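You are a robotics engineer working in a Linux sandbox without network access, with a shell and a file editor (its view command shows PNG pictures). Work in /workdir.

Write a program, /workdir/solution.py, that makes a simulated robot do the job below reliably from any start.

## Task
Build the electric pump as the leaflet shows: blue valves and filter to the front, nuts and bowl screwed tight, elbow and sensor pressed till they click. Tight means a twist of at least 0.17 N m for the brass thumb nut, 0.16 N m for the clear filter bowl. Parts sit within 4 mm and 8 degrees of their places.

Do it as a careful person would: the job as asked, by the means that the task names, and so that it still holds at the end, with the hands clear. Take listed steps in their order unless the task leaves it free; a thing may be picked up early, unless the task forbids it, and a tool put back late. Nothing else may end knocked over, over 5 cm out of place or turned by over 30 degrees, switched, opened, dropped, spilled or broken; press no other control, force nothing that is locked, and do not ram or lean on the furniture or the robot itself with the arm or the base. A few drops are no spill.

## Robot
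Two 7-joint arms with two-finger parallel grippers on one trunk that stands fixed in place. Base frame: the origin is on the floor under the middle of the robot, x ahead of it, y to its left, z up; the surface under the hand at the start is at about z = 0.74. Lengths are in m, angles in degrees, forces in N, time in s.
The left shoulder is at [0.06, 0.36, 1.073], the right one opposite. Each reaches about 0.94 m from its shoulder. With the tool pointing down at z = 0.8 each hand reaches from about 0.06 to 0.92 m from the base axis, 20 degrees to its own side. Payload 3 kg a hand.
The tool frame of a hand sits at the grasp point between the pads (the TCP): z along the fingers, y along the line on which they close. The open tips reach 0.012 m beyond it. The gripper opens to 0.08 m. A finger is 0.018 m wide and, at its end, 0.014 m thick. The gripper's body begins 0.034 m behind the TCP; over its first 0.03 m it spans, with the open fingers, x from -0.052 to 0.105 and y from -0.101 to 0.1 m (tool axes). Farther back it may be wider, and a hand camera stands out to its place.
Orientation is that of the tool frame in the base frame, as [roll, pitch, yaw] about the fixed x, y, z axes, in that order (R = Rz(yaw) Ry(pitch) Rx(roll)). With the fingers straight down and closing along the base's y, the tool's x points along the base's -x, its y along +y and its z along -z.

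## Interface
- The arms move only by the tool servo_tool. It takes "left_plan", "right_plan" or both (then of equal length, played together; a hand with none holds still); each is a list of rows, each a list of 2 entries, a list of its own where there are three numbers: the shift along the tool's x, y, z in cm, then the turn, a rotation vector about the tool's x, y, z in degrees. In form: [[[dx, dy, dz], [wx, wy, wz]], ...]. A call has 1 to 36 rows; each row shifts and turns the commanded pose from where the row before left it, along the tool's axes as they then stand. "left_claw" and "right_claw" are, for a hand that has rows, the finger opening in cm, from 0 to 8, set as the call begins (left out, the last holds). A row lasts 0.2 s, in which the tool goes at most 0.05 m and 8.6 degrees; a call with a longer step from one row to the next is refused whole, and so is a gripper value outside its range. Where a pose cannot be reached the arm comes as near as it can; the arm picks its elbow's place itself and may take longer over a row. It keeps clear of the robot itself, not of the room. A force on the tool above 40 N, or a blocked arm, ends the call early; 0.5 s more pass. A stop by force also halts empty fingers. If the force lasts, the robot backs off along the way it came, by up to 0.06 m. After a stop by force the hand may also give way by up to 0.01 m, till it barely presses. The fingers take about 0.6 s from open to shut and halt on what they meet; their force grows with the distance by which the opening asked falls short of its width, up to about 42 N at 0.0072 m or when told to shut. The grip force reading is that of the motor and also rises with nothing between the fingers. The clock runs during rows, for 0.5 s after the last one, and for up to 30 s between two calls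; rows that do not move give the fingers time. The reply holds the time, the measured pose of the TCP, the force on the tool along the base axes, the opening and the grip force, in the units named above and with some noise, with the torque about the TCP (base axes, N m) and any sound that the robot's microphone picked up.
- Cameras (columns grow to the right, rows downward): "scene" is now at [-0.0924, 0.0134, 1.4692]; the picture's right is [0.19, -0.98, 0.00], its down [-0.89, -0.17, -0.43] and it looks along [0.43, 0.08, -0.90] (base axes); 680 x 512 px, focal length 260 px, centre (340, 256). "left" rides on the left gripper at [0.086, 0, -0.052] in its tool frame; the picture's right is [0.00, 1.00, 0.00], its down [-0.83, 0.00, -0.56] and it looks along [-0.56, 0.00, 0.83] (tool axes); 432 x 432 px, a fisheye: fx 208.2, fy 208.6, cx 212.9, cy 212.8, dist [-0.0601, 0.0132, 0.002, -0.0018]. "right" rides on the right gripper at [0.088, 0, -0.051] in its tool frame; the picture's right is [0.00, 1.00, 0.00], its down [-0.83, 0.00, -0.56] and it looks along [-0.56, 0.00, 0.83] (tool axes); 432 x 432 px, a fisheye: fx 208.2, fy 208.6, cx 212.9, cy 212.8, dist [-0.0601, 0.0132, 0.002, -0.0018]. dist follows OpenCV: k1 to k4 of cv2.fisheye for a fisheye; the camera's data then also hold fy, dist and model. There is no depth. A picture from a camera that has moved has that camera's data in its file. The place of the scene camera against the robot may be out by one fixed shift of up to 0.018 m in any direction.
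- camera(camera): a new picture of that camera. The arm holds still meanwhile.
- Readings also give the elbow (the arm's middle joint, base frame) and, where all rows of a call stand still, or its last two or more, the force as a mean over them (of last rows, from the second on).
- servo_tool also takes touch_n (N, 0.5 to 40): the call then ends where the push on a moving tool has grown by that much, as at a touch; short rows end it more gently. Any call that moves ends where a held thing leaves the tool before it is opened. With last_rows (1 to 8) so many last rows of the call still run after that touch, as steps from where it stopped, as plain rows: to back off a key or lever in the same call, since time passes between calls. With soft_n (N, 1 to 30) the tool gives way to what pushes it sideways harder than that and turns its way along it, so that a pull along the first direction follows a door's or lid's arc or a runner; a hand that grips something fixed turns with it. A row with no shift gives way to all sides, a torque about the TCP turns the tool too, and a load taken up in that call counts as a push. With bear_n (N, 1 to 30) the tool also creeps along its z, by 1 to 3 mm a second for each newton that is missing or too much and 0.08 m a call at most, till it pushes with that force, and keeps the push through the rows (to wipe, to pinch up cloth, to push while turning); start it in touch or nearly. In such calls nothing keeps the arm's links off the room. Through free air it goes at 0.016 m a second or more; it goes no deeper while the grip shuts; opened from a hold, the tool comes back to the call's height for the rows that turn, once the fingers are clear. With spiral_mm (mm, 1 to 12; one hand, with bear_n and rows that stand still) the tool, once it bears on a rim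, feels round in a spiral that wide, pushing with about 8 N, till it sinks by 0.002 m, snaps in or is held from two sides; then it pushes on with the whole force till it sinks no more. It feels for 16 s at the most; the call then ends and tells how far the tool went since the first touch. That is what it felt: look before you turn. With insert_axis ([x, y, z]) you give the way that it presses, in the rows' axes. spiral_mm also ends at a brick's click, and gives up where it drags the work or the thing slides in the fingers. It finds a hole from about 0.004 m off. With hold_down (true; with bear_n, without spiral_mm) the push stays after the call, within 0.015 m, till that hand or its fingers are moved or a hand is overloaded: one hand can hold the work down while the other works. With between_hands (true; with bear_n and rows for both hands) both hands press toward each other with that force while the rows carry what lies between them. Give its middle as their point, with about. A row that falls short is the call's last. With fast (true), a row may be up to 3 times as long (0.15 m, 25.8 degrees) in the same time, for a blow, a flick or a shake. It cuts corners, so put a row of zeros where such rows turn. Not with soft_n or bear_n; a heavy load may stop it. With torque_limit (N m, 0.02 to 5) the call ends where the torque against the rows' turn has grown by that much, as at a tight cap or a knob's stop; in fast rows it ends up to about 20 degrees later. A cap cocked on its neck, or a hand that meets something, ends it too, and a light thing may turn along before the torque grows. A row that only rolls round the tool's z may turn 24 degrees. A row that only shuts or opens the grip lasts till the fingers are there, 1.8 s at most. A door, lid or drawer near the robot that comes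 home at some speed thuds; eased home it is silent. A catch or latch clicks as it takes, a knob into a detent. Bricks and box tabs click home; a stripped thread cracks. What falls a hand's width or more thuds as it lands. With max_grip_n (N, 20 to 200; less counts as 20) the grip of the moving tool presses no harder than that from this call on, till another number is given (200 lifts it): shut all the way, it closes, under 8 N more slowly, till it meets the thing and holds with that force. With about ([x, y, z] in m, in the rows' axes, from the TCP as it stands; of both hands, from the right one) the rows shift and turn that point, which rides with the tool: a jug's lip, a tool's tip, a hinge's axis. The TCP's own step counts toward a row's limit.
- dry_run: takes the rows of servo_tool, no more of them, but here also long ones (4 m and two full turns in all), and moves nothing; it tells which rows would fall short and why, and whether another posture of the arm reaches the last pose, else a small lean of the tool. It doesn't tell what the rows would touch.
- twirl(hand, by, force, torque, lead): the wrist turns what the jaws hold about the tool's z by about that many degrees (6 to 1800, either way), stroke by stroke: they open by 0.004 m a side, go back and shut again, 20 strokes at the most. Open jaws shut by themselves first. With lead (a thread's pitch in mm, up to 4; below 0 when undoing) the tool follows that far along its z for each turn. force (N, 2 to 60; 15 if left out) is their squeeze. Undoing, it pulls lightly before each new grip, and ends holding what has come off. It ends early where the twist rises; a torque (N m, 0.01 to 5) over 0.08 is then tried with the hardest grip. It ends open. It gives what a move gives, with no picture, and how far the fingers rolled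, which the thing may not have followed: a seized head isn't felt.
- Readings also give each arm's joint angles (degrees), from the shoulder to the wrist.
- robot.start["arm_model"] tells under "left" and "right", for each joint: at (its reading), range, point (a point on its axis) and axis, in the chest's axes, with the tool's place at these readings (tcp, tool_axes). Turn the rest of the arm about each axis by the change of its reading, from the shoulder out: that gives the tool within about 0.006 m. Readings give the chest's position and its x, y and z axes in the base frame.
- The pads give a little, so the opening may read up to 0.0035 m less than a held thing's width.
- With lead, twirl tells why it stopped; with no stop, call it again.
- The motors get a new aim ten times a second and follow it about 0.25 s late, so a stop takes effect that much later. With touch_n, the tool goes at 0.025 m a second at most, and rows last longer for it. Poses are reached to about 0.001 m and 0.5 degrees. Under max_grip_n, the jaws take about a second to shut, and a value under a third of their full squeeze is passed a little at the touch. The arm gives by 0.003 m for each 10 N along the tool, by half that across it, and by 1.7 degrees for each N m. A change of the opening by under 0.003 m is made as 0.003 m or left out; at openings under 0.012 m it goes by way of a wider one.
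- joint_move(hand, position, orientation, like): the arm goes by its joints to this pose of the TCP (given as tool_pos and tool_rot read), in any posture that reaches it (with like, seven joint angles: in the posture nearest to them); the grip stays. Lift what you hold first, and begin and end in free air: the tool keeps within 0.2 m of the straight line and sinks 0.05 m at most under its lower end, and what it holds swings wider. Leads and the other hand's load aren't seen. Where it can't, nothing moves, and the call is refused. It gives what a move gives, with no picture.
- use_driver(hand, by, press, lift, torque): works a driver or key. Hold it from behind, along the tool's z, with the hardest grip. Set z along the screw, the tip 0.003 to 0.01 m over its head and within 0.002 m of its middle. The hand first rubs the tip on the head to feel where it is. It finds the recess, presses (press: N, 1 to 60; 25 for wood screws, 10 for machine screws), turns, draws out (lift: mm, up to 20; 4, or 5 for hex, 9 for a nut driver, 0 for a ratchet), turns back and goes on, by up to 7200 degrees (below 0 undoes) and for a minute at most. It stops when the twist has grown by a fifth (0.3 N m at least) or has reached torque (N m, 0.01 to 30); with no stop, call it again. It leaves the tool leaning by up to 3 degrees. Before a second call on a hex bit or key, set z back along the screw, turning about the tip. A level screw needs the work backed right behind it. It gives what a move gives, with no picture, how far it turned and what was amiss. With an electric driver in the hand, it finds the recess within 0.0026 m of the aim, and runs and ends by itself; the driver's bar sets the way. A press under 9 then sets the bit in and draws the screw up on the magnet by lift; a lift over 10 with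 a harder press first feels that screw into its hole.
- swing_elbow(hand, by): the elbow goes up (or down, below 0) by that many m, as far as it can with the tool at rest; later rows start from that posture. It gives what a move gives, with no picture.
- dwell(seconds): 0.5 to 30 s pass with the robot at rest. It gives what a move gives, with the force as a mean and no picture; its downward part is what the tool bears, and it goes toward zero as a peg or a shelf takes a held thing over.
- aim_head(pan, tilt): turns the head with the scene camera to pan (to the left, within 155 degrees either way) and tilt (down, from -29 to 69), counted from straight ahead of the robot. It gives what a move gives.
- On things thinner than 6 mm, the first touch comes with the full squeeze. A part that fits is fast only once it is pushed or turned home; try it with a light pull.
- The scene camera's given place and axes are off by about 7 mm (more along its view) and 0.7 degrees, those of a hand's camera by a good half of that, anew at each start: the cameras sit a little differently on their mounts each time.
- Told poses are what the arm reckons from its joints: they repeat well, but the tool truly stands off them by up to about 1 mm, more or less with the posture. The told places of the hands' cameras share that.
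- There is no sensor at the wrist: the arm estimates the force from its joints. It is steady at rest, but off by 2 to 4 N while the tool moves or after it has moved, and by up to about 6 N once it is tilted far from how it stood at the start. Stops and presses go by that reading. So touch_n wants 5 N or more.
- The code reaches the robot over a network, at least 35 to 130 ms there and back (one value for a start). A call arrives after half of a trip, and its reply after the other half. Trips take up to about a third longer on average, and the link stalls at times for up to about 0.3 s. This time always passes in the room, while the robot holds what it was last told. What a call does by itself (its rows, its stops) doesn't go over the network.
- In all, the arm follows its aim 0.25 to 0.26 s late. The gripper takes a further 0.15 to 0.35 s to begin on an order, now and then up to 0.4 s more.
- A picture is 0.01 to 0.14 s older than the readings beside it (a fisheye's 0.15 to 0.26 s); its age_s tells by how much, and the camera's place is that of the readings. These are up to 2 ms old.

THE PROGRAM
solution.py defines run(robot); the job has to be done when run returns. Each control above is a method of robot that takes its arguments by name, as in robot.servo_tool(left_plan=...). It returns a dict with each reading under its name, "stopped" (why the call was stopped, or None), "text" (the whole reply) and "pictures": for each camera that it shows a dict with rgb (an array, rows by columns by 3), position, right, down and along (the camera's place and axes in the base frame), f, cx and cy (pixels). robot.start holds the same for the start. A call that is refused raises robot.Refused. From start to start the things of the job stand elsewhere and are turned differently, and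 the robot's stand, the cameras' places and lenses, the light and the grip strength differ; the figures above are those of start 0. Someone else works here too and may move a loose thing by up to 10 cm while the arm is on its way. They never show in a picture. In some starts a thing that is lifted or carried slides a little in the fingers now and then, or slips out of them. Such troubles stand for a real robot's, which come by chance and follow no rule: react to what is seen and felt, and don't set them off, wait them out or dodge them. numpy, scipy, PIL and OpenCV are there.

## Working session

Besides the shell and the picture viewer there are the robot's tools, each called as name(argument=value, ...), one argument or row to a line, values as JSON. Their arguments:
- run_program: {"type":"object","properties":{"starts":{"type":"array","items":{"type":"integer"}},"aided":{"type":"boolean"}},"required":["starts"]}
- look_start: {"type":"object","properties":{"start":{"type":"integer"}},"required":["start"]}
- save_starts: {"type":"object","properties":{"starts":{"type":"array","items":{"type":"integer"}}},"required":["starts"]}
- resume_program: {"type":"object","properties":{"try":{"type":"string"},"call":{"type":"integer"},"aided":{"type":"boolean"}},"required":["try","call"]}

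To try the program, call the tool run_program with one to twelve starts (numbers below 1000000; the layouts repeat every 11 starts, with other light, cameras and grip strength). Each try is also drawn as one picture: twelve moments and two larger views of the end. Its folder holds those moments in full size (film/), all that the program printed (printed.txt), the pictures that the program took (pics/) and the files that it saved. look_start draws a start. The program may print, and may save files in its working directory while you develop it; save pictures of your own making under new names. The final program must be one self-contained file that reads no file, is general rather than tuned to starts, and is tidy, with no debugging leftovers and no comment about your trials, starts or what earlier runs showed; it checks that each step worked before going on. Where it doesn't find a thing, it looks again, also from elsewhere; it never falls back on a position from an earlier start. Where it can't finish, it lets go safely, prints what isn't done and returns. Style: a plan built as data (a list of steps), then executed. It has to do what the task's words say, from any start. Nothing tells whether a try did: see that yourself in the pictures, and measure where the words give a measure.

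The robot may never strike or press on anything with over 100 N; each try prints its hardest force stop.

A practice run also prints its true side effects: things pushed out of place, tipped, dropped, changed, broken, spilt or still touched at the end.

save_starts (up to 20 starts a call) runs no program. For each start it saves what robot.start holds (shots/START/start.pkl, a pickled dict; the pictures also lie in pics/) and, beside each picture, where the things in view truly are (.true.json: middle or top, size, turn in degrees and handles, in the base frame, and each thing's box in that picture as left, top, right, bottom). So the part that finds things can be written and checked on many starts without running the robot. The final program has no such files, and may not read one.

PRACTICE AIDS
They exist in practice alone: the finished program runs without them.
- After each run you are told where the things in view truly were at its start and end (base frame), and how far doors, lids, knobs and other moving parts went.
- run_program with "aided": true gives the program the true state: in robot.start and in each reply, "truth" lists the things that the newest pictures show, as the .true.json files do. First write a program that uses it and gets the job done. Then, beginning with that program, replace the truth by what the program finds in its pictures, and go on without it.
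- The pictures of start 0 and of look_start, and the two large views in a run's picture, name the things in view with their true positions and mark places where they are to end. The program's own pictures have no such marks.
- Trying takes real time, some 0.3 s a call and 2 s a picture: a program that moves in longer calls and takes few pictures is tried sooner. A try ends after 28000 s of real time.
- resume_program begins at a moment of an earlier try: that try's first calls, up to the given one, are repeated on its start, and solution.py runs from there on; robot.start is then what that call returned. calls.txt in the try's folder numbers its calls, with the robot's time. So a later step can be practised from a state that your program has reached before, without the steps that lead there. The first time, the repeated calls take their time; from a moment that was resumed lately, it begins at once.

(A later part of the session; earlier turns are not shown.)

```bash
cd /workdir; cat src/i_job.py
```

```text
# ---------------------------------------------------------------- doing the job

# Places of the tool from which to look: x and y in the pump's frame, height over the table, yaw, opening.
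HIGH_VIEWS = {"left": [(-60, -40, 310, 15, 80), (60, -20, 310, 30, 40)],
              "right": [(380, -80, 310, 0, 80), (280, -60, 310, 20, 40)]}
BENCH_VIEWS = {"left": [(-380, -80, 225, 0, 25), (-230, -80, 225, 0, 80), (-80, -70, 225, -15, 50), (30, 40, 235, -20, 25)],
               "right": [(380, -90, 225, 10, 50), (230, -90, 225, 0, 25), (100, -70, 225, 15, 80),
                         (140, 60, 225, 35, 50), (290, 50, 225, 10, 25)]}
STAND_VIEWS = [(0, 0, 225, -100, 80), (0, 0, 225, 80, 80)]
# Where to begin the search: for the stand from the mat, for each arm's leaflet from the stand.
STAND_NEAR, LEAFLET_NEAR = (-240, -20, STAND_HEIGHT), {"left": (-279, 56, -STAND_HEIGHT), "right": (640, 50, -STAND_HEIGHT)}
PARKED = {"left": shift(300, 480, 1150) @ DOWN, "right": shift(300, -480, 1150) @ DOWN}
TOUCH, SEATED, SETBACKS = 6, 2.5, 10


class Hopeless(Exception):
    """There is nothing left to try."""


@dataclass
class Load:
    """A part in a hand: its pose in the tool's frame, the opening with which it was taken and where it is to go."""
    arm: Arm
    kind: Kind
    held: np.ndarray
    opening: float
    transfer: Transfer

    @property
    def points(self):
        return np.vstack([hand(self.opening), apply(self.held, self.kind.shape.skin[:, :3])])


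class Job:
    """Carries out the steps, looking and feeling as it goes."""

    def __init__(self, robot):
        self.robot = robot
        self.arms = [Arm(robot, name) for name in PARKED]
        self.bench = self.load = None

    # ------------------------------------------------------------ getting about

    def park(self, arm):
        if distance(arm.tool, PARKED[arm.name]) > 20:
            self.steer(arm, PARKED[arm.name])

    def travel(self, arm, goal, **options):
        self.park(next(other for other in self.arms if other is not arm))
        self.steer(arm, goal, **options)

    def steer(self, arm, goal, opening=None):
        sag = arm.posture(arm.tool)[2][2] - arm.elbow[2]
        if sag > 60 and arm.posture(arm.tool)[0] > 15:
            with contextlib.suppress(self.robot.Refused):
                arm.read(self.robot.swing_elbow(hand=arm.name, by=sag / 1000))
        loaded = self.load and self.load.arm is arm
        points = self.load.points if loaded else hand(arm.opening, opening or arm.opening)
        way = arm.route(goal, self.bench.terrain(), points)
        if way is None:
            raise Trouble("there is no free way for the hand")
        stopped = arm.follow(way, opening=opening)
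        if loaded:
            self.check_load(stopped)
        if stopped or distance(arm.tool, goal) > 12:
            raise Trouble(f"the hand did not arrive: {stopped}")

    def sink(self, arm, height, step=2):
        """Lowers the tool gently to the height; tells whether it touched something."""
        stopped = arm.move(raised(arm.tool, height - arm.tool[2, 3]), step, touch_n=TOUCH)
        self.check_load(stopped)
        return bool(stopped)

    def rise(self, arm, height, **options):
        """Lifts the tool, slowly at first."""
        goal = arm.above(arm.tool, height)
        ease = raised(arm.tool, min(20, goal[2, 3] - arm.tool[2, 3]))
        return arm.follow(arm.between(arm.tool, ease, 5) + arm.between(ease, goal, 15), **options)

    # ------------------------------------------------------------ looking

    def tour(self, arm, views):
        """Pictures from the places, or from as near to them as the arm comes."""
        pictures = []
        for x, y, height, yaw, opening in views:
            goal = shift(apply(self.bench.pump, (x, y, height - STAND_HEIGHT))) @ turn(Z, yaw) @ DOWN
            inward = unit((arm.shoulder + 520 * X - goal[:3, 3]) * (1, 1, 0))
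            goals = np.array([shift(inward * pull) @ goal for pull in range(0, 240, 15)])
            goals = goals[arm.posture(goals)[0] > 8]
            if len(goals):
                with contextlib.suppress(Trouble):
                    self.travel(arm, goals[0], opening=opening)
                    pictures.append(arm.look())
        return pictures

    def look_aside(self, arm, tool, opening=None):
        """A picture, in a list, from a little to one side of the tool's pose."""
        across = unit(np.cross(tool[:3, 1], Z))
        for ahead, aside in itertools.product((45, 0, -45), (50, -50)):
            goal = shift(ahead * across + aside * tool[:3, 1] + 15 * Z) @ tool
            if arm.posture(goal)[0] > 3 and self.bench.terrain().room(hand(opening or arm.opening), goal) >= 8:
                with contextlib.suppress(Trouble):
                    self.travel(arm, goal, opening=opening)
                    return [arm.look()]
        return []

    def find_bench(self):
        """Finds the mat with the head's camera."""
        mat = find_mat(Picture(self.robot.start["pictures"]["scene"], Eye()))
        for pan, tilt in itertools.product((0, -25, 25), (60, 45)):
            if mat is None:
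                for arm in self.arms:
                    arm.move(PARKED[arm.name])
                self.robot.aim_head(pan=pan, tilt=tilt)
                mat = find_mat(Picture(self.robot.camera(camera="scene")["pictures"]["scene"], Eye()))
        if mat is None:
            raise Hopeless("the mat with the parts is not to be seen")
        self.bench = Bench(mat @ shift(STAND_NEAR), mat, [step.kind for step in PLAN])

    def find_stand(self, arm):
        """Finds the motor stand, looking along the bench for it if need be."""
        bench = self.bench
        for aside in (0, -120, 120, -240):
            bench.pump = bench.mat @ shift(STAND_NEAR) @ shift(aside, 0, 0)
            pictures = self.first_look(arm)
            score, bench.pump = locate(pictures, STAND, bench.pump, 110, range(-12, 13, 4))
            if score > FAIR:
                return pictures
        raise Hopeless("the motor stand is not to be seen")

    def first_look(self, arm):
        pictures = self.tour(arm, HIGH_VIEWS[arm.name])
        if not pictures:
            raise Hopeless(f"the {arm.name} hand cannot get over the bench")
        find_pads(pictures)
        learn_cast(pictures, self.bench.mat)
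        return pictures

    def survey(self):
        """Looks over the bench, learns how the hands' cameras sit and finds the parts."""
        self.find_bench()
        bench, (left, right), pictures = self.bench, self.arms, {}
        for arm in self.arms:
            views = self.find_stand(arm) if arm is left else self.first_look(arm)
            screens = [(STAND, bench.pump)]
            bench.leaflets.append(locate(views, LEAFLET, bench.pump @ shift(LEAFLET_NEAR[arm.name]), 90, range(-18, 19, 3), screens)[1])
            pictures[arm] = views + self.tour(arm, BENCH_VIEWS[arm.name] + STAND_VIEWS * (arm is left))
        bench.mat = locate(pictures[right][:2], MAT, bench.mat, 45, range(-6, 7, 2), screens)[1]
        bench.pump, bench.mat = calibrate(pictures[left] + pictures[right], bench.pump, bench.mat)
        for views in pictures.values():
            learn_cast(views, bench.mat)
        bench.update(pictures[left] + pictures[right])

    def look_round(self, arm, place):
        """Looks for missing parts round a place."""
        x, y, _ = apply(inverse(self.bench.pump), place)
        views = [(x + dx, np.clip(y + dy, -200, 70), 215, yaw, 60) for dx, dy, yaw in ((-60, -60, -15), (60, -60, 15), (0, 50, 0))]
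        self.bench.update(self.tour(arm, views), place, 260)

    def search(self, kind):
        """Looks over the whole bench for a missing part, from other places each time."""
        for dx, dy, spin in ((0, 0, 0), (-60, -40, 30), (60, 30, -30)):
            for arm in sorted(self.arms, key=lambda arm: -distance(arm.tool, PARKED[arm.name])):
                views = [(x + dx, y + dy, height - 15, yaw + spin, opening) for x, y, height, yaw, opening in BENCH_VIEWS[arm.name]]
                pictures = self.tour(arm, views)
                self.bench.update(pictures, np.mean([p.camera[:3, 3] for p in pictures] or [arm.shoulder], axis=0), 450)
                if any(part.kind is kind for part in self.bench.loose):
                    return True
            self.bench.refuted.clear()
        return False

    # ------------------------------------------------------------ taking and setting down

    def fetch(self, step):
        """Chooses a part for the step and a grip on it, looks at it closely and takes it."""
        bench = self.bench
        if not any(part.kind is step.kind for part in bench.loose) and not self.search(step.kind):
            raise Hopeless(f"no {step.kind.name} is to be found")
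        options = [(choose(bench, self.arms, step, part), part) for part in bench.loose if part.kind is step.kind]
        transfer, part = min(options, key=lambda option: option[0].cost if option[0] else np.inf)
        if transfer is None:
            bench.loose.remove(part)
            raise Trouble(f"there is no way to take the {part.kind.name}")
        arm, planned, terrain = transfer.arm, transfer.start @ transfer.grip, bench.terrain(part)
        gap = next((g for g in (18, 14, 10) if terrain.room(fingers(transfer.width + g), planned) >= 2), TAKING_GAP)
        opening, hover = min(transfer.width + gap, WIDEST), arm.above(planned, HOVER)
        pictures = self.look_aside(arm, hover, opening)
        self.travel(arm, hover, opening=opening)
        pictures.append(arm.look())
        place = part.centre
        bench.review(pictures, part, closely=True)
        bench.update(pictures, place, 170, done=part)
        if part not in bench.loose:
            if not any(other.kind is part.kind for other in bench.loose):
                self.look_round(arm, place)
            raise Trouble(f"the {part.kind.name} is no longer there")
        start = nearest_likeness(part.kind, part.pose, transfer.start)
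        tool = start @ transfer.grip
        if (distance(tool, planned) > 10 or swerve(tool, planned) > 8 or arm.posture(tool)[0] < -2
                or bench.terrain(part).hits(hand(transfer.width, opening), tool)):
            raise Trouble(f"the {part.kind.name} lies otherwise than it seemed")
        self.grasp(arm, part, start, transfer)

    def grasp(self, arm, part, start, transfer):
        tool = start @ transfer.grip
        arm.move(raised(tool, arm.tool[2, 3] - tool[2, 3]), 5)
        for height, pace in ((18, 4), (0, 2), (0, 2)):
            if arm.tool[2, 3] > tool[2, 3] + height + 1.5:
                arm.move(raised(tool, height), pace, touch_n=TOUCH + 1)
        if arm.tool[2, 3] > tool[2, 3] + SEATED:
            self.rise(arm, HOVER)
            raise Trouble(f"the fingers met something on their way to the {part.kind.name}")
        opening = arm.opening
        arm.servo([STILL], opening=0)
        if not -4 < arm.opening - transfer.width < 2:
            arm.servo([STILL], opening=opening)
            self.rise(arm, HOVER)
            part.misses += 1
            if part.misses > 1:
                self.bench.forget(part)
            raise Trouble(f"the fingers missed the {part.kind.name}")
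        held = inverse(arm.tool) @ start
        held[1, 3] = inverse(transfer.grip)[1, 3]
        self.bench.loose.remove(part)
        self.load = Load(arm, part.kind, held, arm.opening, transfer)
        self.check_load(self.rise(arm, 25))

    def check_load(self, stopped=None):
        """Makes sure that the part is still in the fingers; if not, looks for it."""
        load = self.load
        if load and ("left the tool" in (stopped or "") or load.arm.opening < load.opening - 5):
            self.load, place = None, load.arm.tool[:3, 3]
            self.bench.refuted.clear()
            self.rise(load.arm, HOVER)
            self.look_round(load.arm, place)
            raise Trouble(f"the {load.kind.name} slipped out of the fingers")

    def bring(self, height):
        """Carries the part to so high over its goal, sees how it is held and returns the tool's pose at the goal."""
        load, arm, end = self.load, self.load.arm, self.load.transfer.end
        self.travel(arm, arm.above(end @ inverse(load.held), height))
        load.held = see_held(arm.look(), load.kind, load.held, ())
        tool = end @ inverse(load.held)
        if arm.posture(tool)[0] < -2 or self.bench.terrain().hits(hand(load.opening + LEAVING_GAP), tool):
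            load.transfer = None
            raise Trouble(f"the {load.kind.name} has turned in the fingers")
        self.check_load(arm.move(raised(tool, max(arm.tool[2, 3] - tool[2, 3], height - 8)), 5))
        return tool

    def release(self):
        """Opens the fingers, lifts the hand and returns the part as it was left."""
        load, self.load = self.load, None
        part = Part(load.kind, load.arm.tool @ load.held)
        load.arm.servo([STILL] * 2, opening=max(load.arm.opening, load.opening + LEAVING_GAP + 1.5))
        self.rise(load.arm, HOVER)
        return part

    def find_rest(self):
        """Chooses where to set the part down with the grip that the hand has on it."""
        load, terrain = self.load, self.bench.terrain()
        grips = Grips(inverse(load.held)[None], np.array([load.opening + 1]), np.zeros(1))
        for poses in way_stations(self.bench, terrain, load.kind, [load.arm]):
            cost, end = Station(load.arm, grips, np.vstack([likenesses(load.kind, p) for p in poses]), terrain).best(0)
            if end is not None:
                return Transfer(cost, load.arm, grips.poses[0], grips.widths[0], None, end, final=False)
        pose = load.arm.tool @ load.held
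        low = raised(pose, -apply(pose, load.kind.shape.corners)[:, 2].min())
        place = next(self.bench.spots(terrain, load.kind, [load.arm], 1))
        return Transfer(0, load.arm, grips.poses[0], grips.widths[0], None, shift(place - (*pose[:2, 3], 0)) @ low, final=False)

    def set_down(self):
        load = self.load
        load.transfer = load.transfer or self.find_rest()
        tool = self.bring(HOVER)
        self.sink(load.arm, tool[2, 3] + 12, 4) or self.sink(load.arm, tool[2, 3] - 8, 1.5)
        self.bench.loose.append(self.release())

    # ------------------------------------------------------------ fitting

    def feel(self, arm, radius):
        """Bears down lightly and feels round for the hole."""
        reply = arm.servo([STILL] * 2, bear_n=10, spiral_mm=radius, insert_axis=(-arm.tool[2, :3]).tolist())
        self.check_load(reply["stopped"])

    def insert(self, step):
        """Lowers the part into its seat and returns how high above the seat it stays."""
        load, arm, centre = self.load, self.load.arm, step.kind.shape.centre
        drop = round(apply(load.transfer.end, centre)[2] - apply(self.bench.pump @ shift(step.seat), centre)[2], 1)
        for radius in (4, 6, 8):
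            tool = self.bring(step.entry - drop + 18)
            home = tool[2, 3] - drop
            self.check_load(arm.move(raised(tool, step.entry - drop + 3), 3, touch_n=TOUCH))
            touched = arm.move(raised(tool, 0 if drop else -8), 2, touch_n=TOUCH)
            self.check_load(touched)
            for _ in range(3):
                height = arm.tool[2, 3] - home
                if not touched or height < drop + SEATED and not step.thread:
                    break
                self.feel(arm, radius)
                if arm.tool[2, 3] - home > height - 1 or arm.tool[2, 3] - home < drop + SEATED:
                    break
                touched = self.sink(arm, home + (drop or -8))
            if arm.tool[2, 3] - home < step.entry - SEATED:
                return arm.tool[2, 3] - home
            self.check_load(self.rise(arm, 12))
        load.transfer = None
        raise Trouble(f"the {step.kind.name} does not find its way in")

    def screw(self, step):
        """Turns the part down till it is tight; takes it off again if the thread does not run."""
        arm, thread, rolled = self.load.arm, step.thread, 0
        turns = 360 * thread.length / thread.pitch
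        while rolled < 1.7 * turns:
            reply = arm.read(self.robot.twirl(hand=arm.name, by=min(1800, 1.7 * turns), force=30, torque=thread.torque, lead=thread.pitch))
            rolled += max(reply["fingers rolled"], 100)
            if "twist" in (reply["stopped"] or ""):
                if rolled > 0.6 * turns:
                    return
                break
        arm.read(self.robot.twirl(hand=arm.name, by=-min(1800, rolled + 180), force=30, lead=-thread.pitch))
        arm.servo([STILL], opening=0)
        self.check_load(self.rise(arm, 25, touch_n=15))
        raise Trouble(f"the thread of the {step.kind.name} does not run")

    def press(self, step, clicks):
        """Presses the part till it clicks, or till a light pull shows that it is fast."""
        arm = self.load.arm
        for force in (20, 30):
            arm.servo([STILL] * 8, bear_n=force, insert_axis=(-arm.tool[2, :3]).tolist())
            if arm.clicks > clicks:
                return
        if arm.move(raised(arm.tool, 10), 1, touch_n=12):
            arm.servo([STILL] * 8, bear_n=20, insert_axis=(-arm.tool[2, :3]).tolist())
            return
        self.load.transfer = None
        raise Trouble(f"the {step.kind.name} does not click")

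    def inspect(self, arm, step):
        """How the part sits at its seat after the hand has let go of it."""
        bench, kind, seat = self.bench, step.kind, self.bench.pump @ shift(step.seat)
        views = [arm.look()] + self.look_aside(arm, arm.tool)
        screens = bench.screens(seat[:3, 3])
        offsets = np.vstack([square(1, 1) + Z * height for height in np.arange(-1.5, step.entry + 3, 1.5)])
        return settle(views, kind, scan(views, kind.shape, seat, offsets, screens)[1], screens)

    def fit(self, step):
        """Fits the part that the hand holds and makes sure that it sits."""
        bench, arm, clicks = self.bench, self.load.arm, self.load.arm.clicks
        seated = Part(step.kind, bench.pump @ shift(step.seat))
        self.insert(step)
        if step.thread:
            self.screw(step)
            seated.pose = raised(seated.pose, -step.thread.length)
        elif step.click:
            self.press(step, clicks)
        self.release()
        if not (step.thread or step.click):
            seen = self.inspect(arm, step)
            if seen.score < POOR:
                self.look_round(arm, seated.centre)
                if bench.missing()[step.kind] == 0:
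                    raise Trouble(f"the {step.kind.name} did not stay in its seat")
            elif np.linalg.norm(seen.centre - seated.centre) > 3.5:
                bench.loose.append(seen)
                raise Trouble(f"the {step.kind.name} does not sit right")
        bench.built.append(seated)

    def carry_out(self, step):
        for _ in range(SETBACKS):
            try:
                if self.load is None:
                    self.fetch(step)
                if self.load.transfer and self.load.transfer.final:
                    return self.fit(step)
                self.set_down()
            except (Trouble, self.robot.Refused) as trouble:
                print(f"{step.name}: {trouble}")
        raise Hopeless("too many setbacks")

    def withdraw(self):
        """Sets down what is still held and takes the hands away."""
        for _ in range(3):
            with contextlib.suppress(Trouble, self.robot.Refused):
                if self.load:
                    self.load.transfer = None
                    self.set_down()
        if self.load:
            self.sink(self.load.arm, self.bench.pump[2, 3] - STAND_HEIGHT)
            self.release()
        for arm in self.arms if self.bench else ():
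            with contextlib.suppress(Trouble, self.robot.Refused):
                self.park(arm)


def run(robot):
    job, steps = Job(robot), collections.deque(PLAN)
    try:
        job.survey()
        while steps:
            job.carry_out(steps[0])
            steps.popleft()
    except (Hopeless, Trouble, robot.Refused) as reason:
        print(f"Stopped: {reason}.  Not done: {'; '.join(step.name for step in steps)}.")
    else:
        print("The pump is built.")
    job.withdraw()
```

```bash
cd /workdir; cat dev/exp6.py dev/t_plan.py dev/t_feas.py dev/mock.py dev/util.py build.py dev/ed.py dev/show.sh; cat runs/014_start7/printed.txt | tail -20; tail -8 runs/014_start7/calls.txt | cut -c1-400
```

```text
import pickle
np.set_printoptions(precision=1, suppress=True, linewidth=200)
KINDS = {'hub': HUB, 'bearing': BEARING, 'housing': HOUSING, 'diaphragm': DIAPHRAGM, 'piston': PISTON, 'plate': PLATE, 'blue': BLUE_VALVE, 'red': RED_VALVE,
         'head': HEAD, 'nut': NUT, 'gauze': FILTER, 'bowl': BOWL, 'elbow': ELBOW, 'sensor': SENSOR}
def kind_of(t): return next((k for n, k in KINDS.items() if n in t['name'].split()), None)
def at(x, y, z, yaw=0): return shift(x, y, z) @ turn(Z, yaw) @ DOWN
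def run(robot):
    L, R = Arm(robot, 'left'), Arm(robot, 'right')
    T = [t for t in robot.start['truth'] if kind_of(t)]
    d = next(t for t in T if 'diaph' in t['name'])['centre']
    PUMP = shift(494.1, 160, 841) @ turn(Z, -90)
    if round(d[0] * 1000) == 624:
        R.move(at(300, -480, 1150))
        stud = apply(PUMP, (42, 0, 79.5))
        def probe(start, way, yaw):
            "stud top at tool point start, then moving along way"
            def tool(p): return shift(stud) @ turn(Z, yaw) @ DOWN @ shift(-np.array(p, float))
            a = tool(start); L.move(raised(L.tool, 1010 - L.tool[2, 3])); L.move(raised(a, 1010 - a[2, 3]), opening=0); L.move(a, 25)
            s = L.move(tool(np.add(start, way)), 1.5, touch_n=6); p = apply(inverse(L.tool), stud); print(start, '->', p, bool(s)); L.move(a, 10)
        for y in (92, 55):
            for z in (-60, -80, -105): probe((45, y, z), (-32, 0, 0), -90)
        probe((45, -92, -105), (-32, 0, 0), -90)
        probe((0, -118, -105), (0, 25, 0), 0)
        for x in (60, 75, 90, 102): probe((x, 0, -40), (0, 0, -45), -90)
        probe((125, 0, -100), (-25, 0, 0), -90); probe((95, -35, -100), (0, 25, 0), -90); probe((95, 35, -100), (0, -25, 0), -90)
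        L.move(raised(L.tool, 1010 - L.tool[2, 3]))
        a = shift(apply(PUMP, (100, 200, 60))) @ turn(Y, -55) @ DOWN
        L.move(raised(a, 100)); L.move(a); L.move(shift(45, 0, 0) @ a, 1.5, touch_n=6); print('wall', apply(inverse(PUMP) @ L.tool, fingers(0))[:, 1].max()); L.move(a); L.move(raised(a, 100))
        return
    def where(arm, kind, near):
        t = min((t for t in robot.camera(camera=arm.name)['truth'] if kind_of(t) is kind), key=lambda t: np.linalg.norm(np.array(t['centre']) * 1000 - near))
        return np.array(t['centre']) * 1000, t['yaw'], t['tilt'], t['foot_top_z'][1] * 1000
    def drag(arm, kind, place, off, lean, way, force, yaw=0):
        c = apply(PUMP, (*place, -95)); arm.move(raised(arm.tool, 1010 - arm.tool[2, 3])); arm.move(at(*c[:2], 1010, yaw), opening=80); arm.move(at(*c[:2], 870, yaw))
        c, y0, t0, top = where(arm, kind, c)
        rot = turn(Z, yaw) @ turn(Y, -lean) @ DOWN; tip = np.array([9 * np.sign(lean), 47, FINGER_TIP])
        a = shift(np.array([c[0] + off[0], c[1] + off[1], top]) - apply(rot, tip)) @ rot
        arm.move(raised(a, 40)); arm.move(raised(a, 6), 10); arm.move(raised(a, -5), 1, touch_n=5); dz = arm.tool[2, 3] - a[2, 3]
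        way = np.array([*way, 0.]); n = int(np.linalg.norm(way) / 3); b = arm.tool
        axis = (-arm.tool[2, :3]).tolist()
        try: r = arm.servo([STILL] * 3 + [row_between(b, shift(way / n) @ b)] * n, bear_n=force, insert_axis=axis)
        except robot.Refused as e: print(e); return
        went = arm.tool[:3, 3] - b[:3, 3]; arm.move(raised(arm.tool, 70), 15)
        c2, y1, t1, _ = where(arm, kind, c)
        print(kind.name, 'lean', lean, 'f', force, 'touch %.1f' % dz, 'tool', went, 'part', c2 - c, 'yaw', y1 - y0, 'tilt', t1, np.array(r[arm.name + '_wrist_force']), r['stopped'] or '')
    R.move(at(300, -480, 1150))
    drag(L, BEARING, (-63, -127), (0, 0), 0, (0, -40), 5, -90)
    drag(L, HOUSING, (-170, -147), (0, 38), 0, (30, 0), 6)
    drag(L, PLATE, (-234, -29), (0, 0), 20, (0, 30), 6)
    drag(L, HUB, (-129, 5), (0, 0), 0, (-40, 0), 5, 180 - 20)
    L.move(raised(L.tool, 1010 - L.tool[2, 3])); L.move(at(300, 480, 1150))
    drag(R, PISTON, (184, -42), (0, 0), 0, (30, 0), 5)
    drag(R, PISTON, (184, -12), (0, 0), 25, (-30, 0), 5)
    drag(R, DIAPHRAGM, (182, 105), (-18, -22), 25, (-25, 0), 5)
    drag(R, DIAPHRAGM, (182, 90), (0, 0), 0, (-25, 0), 9)
    R.move(raised(R.tool, 100))
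"""plans all steps on a layout with a kinematic stand-in and perfect sight"""
from util import *
import sol, time, sys, mock, io, contextlib
NAMES={k.name:k for k in KINDS.values()}
def go(s):
    rob=mock.Mock(0); job=Job(rob); cal=pickle.load(open(f'cal/{s}.pk','rb'))
    T=pickle.load(open(f'../runs/013_start{s}/T.pkl','rb'))
    b=job.bench=Bench(cal['pump'],cal['mat'],[st.kind for st in PLAN]); b.leaflets=cal['leaf']
    b.loose=[Part(NAMES[n],p,sc) for n,p,sc in pickle.load(open(f'cal/{s}_found.pk','rb'))]
    for p in b.loose:
        t=[t for t in T if kind_of(t) is p.kind and np.linalg.norm(np.array(t['centre'])*1000-p.centre)<12]
        if t and t[0]['tilt']==0 and p.kind is not SENSOR and p.kind is not ELBOW: p.pose=pose_of(t[0]); p.pose[2,3]=t[0]['foot_top_z'][0]*1000+b.pump[2,3]-841
        elif t and t[0]['tilt']==101:
            r=resting_poses(p.kind,101,0); p.pose=shift(*t[0]['centre'][:2],0)@shift(*(np.array(t[0]['centre'][:2])*999),b.mat[2,3]+8)@r[(s*5)%12]
    Arm.look=lambda self:None; Job.search=lambda *a:False; Bench.review=lambda *a,**k:None; Bench.update=lambda *a,**k:None; sol.see_held=lambda p,k,h,s:h
    Job.inspect=lambda self,arm,step:(self.look_aside(arm,arm.tool),Part(step.kind,self.bench.pump@shift(step.seat)))[1]
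    out=[]; g0=Job.grasp; sv=rob.servo_tool
    class J(Job):
        def grasp(self,arm,part,start,tr):
            rob.width=tr.width; a,e=start@tr.grip,tr.end@tr.grip
            out.append('%s%s%.0f(%.0f,%.0f)%s'%(part.kind.name.split()[-1][:3],arm.name[0].upper(),tr.cost,angle_between(a[:3,2],-Z),angle_between(e[:3,2],-Z),'' if tr.final else '>%s'%apply(inverse(b.pump),tr.end[:3,3])[:2].round()))
            g0(self,arm,part,start,tr)
        def set_down(self):
            e=self.load.transfer.end if self.load.transfer else None; Job.set_down(self)
            if e is not None: b.loose[-1].pose=e
    job.__class__=J
    def servo(**a):
        for h in ('left','right'):
            if a.get(h+'_claw')==0: a[h+'_claw']=rob.width/10-.1
        r=sv(**a); r['heard']='snap' if a.get('bear_n',0)>=20 else None; r['stopped']=None
        for arm in job.arms: r[arm.name+'_elbow']=[0,0,2]
        return r
    rob.servo_tool=servo; rob.twirl=lambda **a:dict(rob.state,**{'fingers rolled':2400,'stopped':'twist'})
    t0=time.process_time()
    for st in PLAN:
        if not any(p.kind is st.kind for p in b.loose): out.append('NO '+st.name); continue
        t=time.process_time(); f=io.StringIO()
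        with contextlib.redirect_stdout(f):
            try: job.carry_out(st)
            except Hopeless as e: out.append('HOPELESS '+st.name); job.load=None
        if f.getvalue(): out.append(str(collections.Counter(f.getvalue().strip().split('\n'))))
        if time.process_time()-t>10: out.append('cpu%.0f'%(time.process_time()-t))
    job.withdraw()
    print(s%11,'cpu %.0f'%(time.process_time()-t0),'t',rob.state['t'],' '.join(out),flush=True)
if __name__=='__main__':
    import multiprocessing as mp
    with mp.Pool(2,maxtasksperchild=1) as P: P.map(go,[308+int(a) for a in sys.argv[1:]] or range(308,319),1)
from util import *
import time, sys, mock
NAMES={k.name:k for k in KINDS.values()}
def bench_of(s):
    cal=pickle.load(open(f'cal/{s}.pk','rb')); T=pickle.load(open(f'../runs/013_start{s}/T.pkl','rb'))
    b=Bench(cal['pump'],cal['mat'],[st.kind for st in PLAN]); b.leaflets=cal['leaf']
    b.loose=[Part(NAMES[n],p,sc) for n,p,sc in pickle.load(open(f'cal/{s}_found.pk','rb'))]
    for p in b.loose:
        t=[t for t in T if kind_of(t) is p.kind and np.linalg.norm(np.array(t['centre'])*1000-p.centre)<12]
        if t and t[0]['tilt']==0 and p.kind is not SENSOR and p.kind is not ELBOW: p.pose=pose_of(t[0]); p.pose[2,3]=t[0]['foot_top_z'][0]*1000+b.pump[2,3]-841
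        elif t and t[0]['tilt']==101: p.pose=shift(*(np.array(t[0]['centre'][:2])*1000),b.mat[2,3]+8)@resting_poses(p.kind,101,0)[(s*5)%12]
    return b
def go(s):
    b=bench_of(s); arms=Job(mock.Mock(0)).arms; out=[]
    for st in PLAN:
        part=next((p for p in b.loose if p.kind is st.kind),None)
        if part is None: continue
        ter=b.terrain(part); g=grips_of(st.kind); src=[Station(a,g,likenesses(st.kind,part.pose),ter) for a in arms]
        tr=link(src,src)
        if not tr or tr.cost>14: out.append('%s%s %s'%(st.kind.name,apply(inverse(b.pump),part.centre)[:2].round(),'NONE' if not tr else '%.0f'%tr.cost))
        b.loose.remove(part); b.built.append(Part(st.kind,b.pump@shift(st.seat)))
    print(s%11,b.pump[:2,3].round(),out,flush=True)
if __name__=='__main__':
    import multiprocessing as mp
    with mp.Pool(2) as P: P.map(go,[308+int(a) for a in sys.argv[1:]] or range(308,319),1)
"""kinematic stand-in for the robot, to shake out code paths"""
import sys, json, pickle, numpy as np, runpy, os
from scipy.spatial.transform import Rotation as Rot
class Mock:
    class Refused(Exception): pass
    def __init__(s, k):
        s.start = pickle.load(open(f'/workdir/shots/{k}/start.pkl', 'rb')); s.state = {a: b for a, b in s.start.items() if a not in ('pictures',)}
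        s.truth = []
        for c in ('scene', 'left', 'right'):
            for t in json.load(open(f'/workdir/shots/{k}/pics/000_{c}.true.json'))['things']:
                if not any(t['centre'] == u['centre'] for u in s.truth): s.truth.append(t)
        s.start['truth'] = s.truth; s.rows = 0; s.calls = 0
    def servo_tool(s, **a):
        s.calls += 1
        for h in ('left', 'right'):
            if h + '_plan' not in a: continue
            p = np.array(s.state[h + '_tool_pos']); R = Rot.from_euler('xyz', s.state[h + '_tool_rot'], degrees=True)
            assert 1 <= len(a[h + '_plan']) <= 36
            for d, w in a[h + '_plan']:
                if np.linalg.norm(d) > 5 or (np.linalg.norm(w) > 8.6 and not (np.linalg.norm(w[:2]) < 1e-6 and abs(w[2]) <= 24)): raise s.Refused(f'{d} {w}')
                p = p + R.apply(np.array(d) / 100); R = R * Rot.from_rotvec(w, degrees=True); s.rows += 1
            s.state[h + '_tool_pos'] = p.tolist(); s.state[h + '_tool_rot'] = R.as_euler('xyz', degrees=True).tolist()
            if h + '_claw' in a: s.state[h + '_width'] = a[h + '_claw'] / 100
        s.state['t'] = round(s.rows * .2 + s.calls * .7, 1)
        return dict(s.state, text='')
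    def camera(s, camera): return dict(pictures={camera: s.start['pictures'][camera]}, truth=s.truth)
    def twirl(s, **a): return dict(s.state, text='tight')
    def aim_head(s, **a): return dict(s.state, text="")
    def dwell(s, **a): return dict(s.state, text='')
if __name__ == '__main__':
    os.makedirs('/tmp/mock', exist_ok=True); os.chdir('/tmp/mock')
    runpy.run_path('/workdir/solution.py')['run'](Mock(int(sys.argv[1])))
import pickle, numpy as np, cv2, glob, json
from sol import *
def save(name, rgb): cv2.imwrite(f'/workdir/pics/{name}.png', np.ascontiguousarray(rgb[...,::-1]))
def grid(ims, cols):
    ims=list(ims)
    while len(ims)%cols: ims.append(np.zeros_like(ims[0]))
    return np.vstack([np.hstack(ims[i:i+cols]) for i in range(0,len(ims),cols)])
EYES={}
def eye_of(run,h):
    k=(run.rstrip('/').split('start')[-1],h)
    if k not in EYES:
        EYES[k]=Eye()
        try: EYES[k].fix,EYES[k].cast=pickle.load(open(f'/workdir/dev/cal/{k[0]}.pk','rb'))[h]
        except (OSError,KeyError): pass
    return EYES[k]
def loadpic(run,name):
    r=pickle.load(open(f'{run}/{name}.pkl','rb')); h,d=list(r['pictures'].items())[0]; st=r.get('state'); tool=None; op=0
    if st and h!='scene':
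        tool=shift(np.array(st[h+'_tool_pos'])*1000); tool[:3,:3]=Rotation.from_euler('xyz',st[h+'_tool_rot'],degrees=True).as_matrix(); op=st[h+'_width']*1000
    p=Picture(d,eye_of(run,h),tool,op); p.hand=h; p.truth=r.get('truth'); p.name=name
    return p
np.set_printoptions(precision=2,suppress=True,linewidth=200)
KINDS = {'hub': HUB, 'bearing': BEARING, 'housing': HOUSING, 'diaphragm': DIAPHRAGM, 'piston': PISTON, 'plate': PLATE, 'blue': BLUE_VALVE, 'red': RED_VALVE,
         'head': HEAD, 'nut': NUT, 'gauze': FILTER, 'bowl': BOWL, 'elbow': ELBOW, 'sensor': SENSOR}
def kind_of(t): return next((k for n, k in KINDS.items() if n in t['name'].split()), None)
def pose_of(t):
    k = kind_of(t); return shift(np.array(t['centre']) * 1000) @ turn(Z, t['yaw']) @ shift(-k.shape.centre)
STANDS={0:(494.1,160),7:(494.1,160),10:(494,160),2:(744,110),3:(694,110),5:(694,110),9:(694,110),4:(644.1,159.2),6:(594.1,160),8:(444,210),1:(744,210)}
def survey(s): return [loadpic(f'../runs/013_start{s}',n) for n in 'L0 L1 L2 L3 L4 L5 R0 R1 R2 R3 R4 R5'.split()]
def zoom(p,centre,size,n=300,items=(),gam=0.7,text=None):
    t=np.array(centre,float); c=p.camera[:3,3]; d=unit(t-c); a=np.cross(d,Z)
    if np.linalg.norm(a)<0.2: a=np.cross(d,X)
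    a=unit(a); b=np.cross(d,a); i,j=np.meshgrid(*[(np.arange(n)-n/2+.5)*size/n]*2)
    im=cv2.remap(p.rgb,p.project(t+i[...,None]*a+j[...,None]*b).astype(np.float32),None,cv2.INTER_CUBIC)
    im=(255*(im/255.)**gam).astype(np.uint8)
    for k,(shape,pose) in enumerate(items):
        P=apply(pose,p.outline(shape,inverse(p.camera)@pose)[0])-c; P=P*(((t-c)@d)/(P@d))[:,None]+c-t
        for x,y in zip(P@a*n/size+n/2-.5,P@b*n/size+n/2-.5): cv2.circle(im,(int(x*16),int(y*16)),12,[(255,0,255),(0,255,255)][k%2],-1,cv2.LINE_AA,4)
    if text: cv2.putText(im,text,(2,12),0,0.42,(255,255,0),1,cv2.LINE_AA)
    return im
def draw(p,items,scale=1.5):
    im=cv2.resize(p.rgb,None,fx=scale,fy=scale,interpolation=cv2.INTER_CUBIC)
    for shape,pose in items:
        for x,y in (p.outline(shape,inverse(p.camera)@pose)[1]+.5)*scale-.5: cv2.circle(im,(int(x*16),int(y*16)),10,(255,0,255),-1,cv2.LINE_AA,4)
    return im[::-1,::-1].copy() if p.dist is not None else im
import glob,sys
fs=sorted(glob.glob('/workdir/src/*.py'))
s=''.join(open(f).read() for f in fs)
open('/workdir/dev/sol.py','w').write(s)
extra=[a for a in sys.argv[1:] if a.endswith('.py')]
if '--lib' not in sys.argv: open('/workdir/solution.py','w').write(s+''.join('\n\n'+open(f).read() for f in extra))
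def sub(f,a,b,n=1):
    f='/workdir/'+f; s=open(f).read(); assert s.count(a)>=1,(f,a); assert n is None or s.count(a)==n,(f,a,s.count(a)); open(f,'w').write(s.replace(a,b))
def cut(f,a,b,new):
    "replace from marker a up to (not including) marker b; b=None: to the end"
    f='/workdir/'+f; s=open(f).read(); i=s.index(a); j=len(s) if b is None else s.index(b,i+1); open(f,'w').write(s[:i]+new+s[j:])
sed -e 's/stopped in row [0-9]* ([a-z]* hand): //g; s/; the commanded pose[^'"'"']*//g; s/the force on the tool changed by as much as was asked/TOUCH/; s/"[a-z]* joints allow[^"]*", //; s/np.float64//g; s/err \(\[[^]]*\]\) \[[^]]*\]/\1/; s/ t [0-9.]* \[[^]]*\]//; s/  */ /g' $1
    drag(L, BEARING, (-63, -127), (0, 0), 0, (0, -40), 5, -90)
    ~~~~^^^^^^^^^^^^^^^^^^^^^^^^^^^^^^^^^^^^^^^^^^^^^^^^^^^^^^
  File "solution.py", line 1881, in drag
    went = arm.tool[:3, 3] - b[:3, 3]; arm.move(raised(arm.tool, 70), 15)
                                       ~~~~~~~~^^^^^^^^^^^^^^^^^^^^^^^^^^
  File "solution.py", line 1037, in move
    return self.follow(self.between(self.tool, goal, step), **options)
           ~~~~~~~~~~~^^^^^^^^^^^^^^^^^^^^^^^^^^^^^^^^^^^^^^^^^^^^^^^^
  File "solution.py", line 1031, in follow
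    stopped = self.servo([row_between(a, b) for a, b in zip(way, way[1:])], **options)["stopped"]
              ~~~~~~~~~~^^^^^^^^^^^^^^^^^^^^^^^^^^^^^^^^^^^^^^^^^^^^^^^^^^^^^^^^^^^^^^
  File "solution.py", line 1025, in servo
    return self.read(self.robot.servo_tool(**options))
                     ~~~~~~~~~~~~~~~~~~~~~^^^^^^^^^^^
           ~~~~~~~~~~~~^^
Refused: row 1 steps farther than a row can; nothing moved
3 6.6 s servo_tool
4 8.0 s servo_tool
5 8.1 s camera
6 9.1 s servo_tool
7 10.5 s servo_tool
8 13.2 s servo_tool
9 17.0 s servo_tool
10 25.2 s servo_tool
```

```bash
cd /workdir; cat > dev/exp7.py <<'EOF'
def run(robot):
    print({k: v for k, v in robot.start.items() if k.startswith('left') or k in ('stopped', 'text')})
    class R:
        start = dict(robot.start)
    print(list(robot.start))
EOF
python3 build.py dev/exp7.py; head -20 runs/014_start7/calls.txt; ls runs/014_start7
```

```text
1 2.6 s servo_tool
2 3.6 s servo_tool
3 6.6 s servo_tool
4 8.0 s servo_tool
5 8.1 s camera
6 9.1 s servo_tool
7 10.5 s servo_tool
8 13.2 s servo_tool
9 17.0 s servo_tool
10 25.2 s servo_tool
calls.txt
film
film.png
pics
printed.txt
solution.py
```

resume_program(
  try="014_start7",
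  call=10,
  aided=true,
)

```text
start 7: the program ran to its end; ended at 25 s after 0 calls; force stops 0; side effects: none; picture: runs/015_start7/film.png
truly, at the start (base frame, m): brass drive hub middle [0.5, 0.29, 0.748], turned 127.0 degrees; steel bearing middle [0.368, 0.223, 0.745], turned -115.0 degrees; grey drive housing middle [0.347, 0.33, 0.75], turned -104.0 degrees; black diaphragm middle [0.601, -0.022, 0.758], turned -83.0 degrees; orange piston middle [0.592, 0.168, 0.747], turned 127.0 degrees; orange piston middle [0.453, -0.025, 0.755], turned 152.0 degrees; cream valve plate middle [0.465, 0.394, 0.749], turned -107.0 degrees; blue inlet valve middle [0.368, -0.009, 0.758], turned -83.0 degrees; blue inlet valve middle [0.381, -0.118, 0.758], turned -83.0 degrees; red outlet valve middle [0.374, -0.063, 0.758], turned -83.0 degrees; red outlet valve middle [0.385, -0.155, 0.757], turned 114.0 degrees; black pump head middle [0.419, 0.575, 0.756], turned -6.0 degrees; gauze filter middle [0.587, -0.119, 0.766], turned -83.0 degrees; brass thumb nut middle [0.452, -0.125, 0.755], turned 137.0 degrees; brass thumb nut middle [0.508, -0.129, 0.755], turned -83.0 degrees; clear filter bowl middle [0.62, -0.181, 0.766], turned -83.0 degrees
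truly, at the end (base frame, m): brass drive hub middle [0.5, 0.29, 0.748], turned 127.0 degrees; steel bearing middle [0.368, 0.178, 0.745], turned -120.0 degrees; grey drive housing middle [0.347, 0.33, 0.75], turned -104.0 degrees; black diaphragm middle [0.601, -0.022, 0.758], turned -83.0 degrees; orange piston middle [0.592, 0.168, 0.747], turned 127.0 degrees; orange piston middle [0.453, -0.025, 0.755], turned 152.0 degrees; cream valve plate middle [0.465, 0.394, 0.749], turned -107.0 degrees; blue inlet valve middle [0.368, -0.009, 0.758], turned -83.0 degrees; blue inlet valve middle [0.381, -0.118, 0.758], turned -83.0 degrees; red outlet valve middle [0.374, -0.063, 0.758], turned -83.0 degrees; red outlet valve middle [0.385, -0.155, 0.757], turned 114.0 degrees; black pump head middle [0.419, 0.575, 0.756], turned -6.0 degrees; gauze filter middle [0.587, -0.119, 0.766], turned -83.0 degrees; brass thumb nut middle [0.452, -0.125, 0.755], turned 137.0 degrees; brass thumb nut middle [0.508, -0.129, 0.755], turned -83.0 degrees; clear filter bowl middle [0.62, -0.181, 0.766], turned -83.0 degrees
{'stopped': None, 'text': "t: 25.2\nleft_tool_pos: [0.3215, 0.1829, 0.8011]\nleft_tool_rot: [-180.0, -0.3, -118.4]\nleft_wrist_force: [-0.5, 0.5, 0.6]\nleft_wrist_torque: [-0.15, -0.12, -0.13]\nleft_width: 0.08\nleft_gripper_force: 0.0\nleft_joint angles: [-65.3, 47.9, 76.0, 161.6, -86.4, 45.9, -209.0]\nleft_elbow: [0.2359, 0.551, 1.27]\nleft hand out of reach, approached as far as the arm can: row 27 (row 27: joint 7 at its end (1 is at the shoulder); short by 0.0 m and 3.0 degrees)\nright_tool_pos: [0.2996, -0.4802, 1.1496]\nright_tool_rot: [179.9, 0.0, -179.9]\nright_wrist_force: [1.0, 0.7, 0.7]\nright_wrist_torque: [0.04, -0.11, 0.01]\nright_width: 0.08\nright_gripper_force: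 0.0\nright_joint angles: [-7.3, -56.7, -13.5, 151.7, -11.3, 84.4, -13.8]\nright_elbow: [-0.1609, -0.3511, 1.3129]\nleft joints allow a turn about the tool's z of: [0.0, -300.0]\nchest position: [0.0, -0.0001, 1.0731]\nchest axes: [[1.0, 0.0, 0.0], [0.0, 1.0, 0.0002], [0.0, -0.0002, 1.0]]\nhead pan, tilt: [18.4, 53.8]", 'left_tool_pos': [0.3215, 0.1829, 0.8011], 'left_tool_rot': [-180.0, -0.3, -118.4], 'left_wrist_force': [-0.5, 0.5, 0.6], 'left_wrist_torque': [-0.15, -0.12, -0.13], 'left_width': 0.08, 'left_gripper_force': 0.0, 'left_joint angles': [-65.3, 47.9, 76.0, 161.6, -86.4, 45.9, -209.0], 'left_elbow': [0.2359, 0.551, 1.27], 'left hand out of reach, approached as far as the arm can': 'row 27 (row 27: joint 7 at its end (1 is at the shoulder); short by 0.0 m and 3.0 degrees)', "left joints allow a turn about the tool's z of": [0.0, -300.0]}
['stopped', 'text', 't', 'left_tool_pos', 'left_tool_rot', 'left_wrist_force', 'left_wrist_torque', 'left_width', 'left_gripper_force', 'left_joint angles', 'left_elbow', 'left hand out of reach, approached as far as the arm can', 'right_tool_pos', 'right_tool_rot', 'right_wrist_force', 'right_wrist_torque', 'right_width', 'right_gripper_force', 'right_joint angles', 'right_elbow', "left joints allow a turn about the tool's z of", 'chest position', 'chest axes', 'head pan, tilt', 'truth', 'pictures', 'arm_model']
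```

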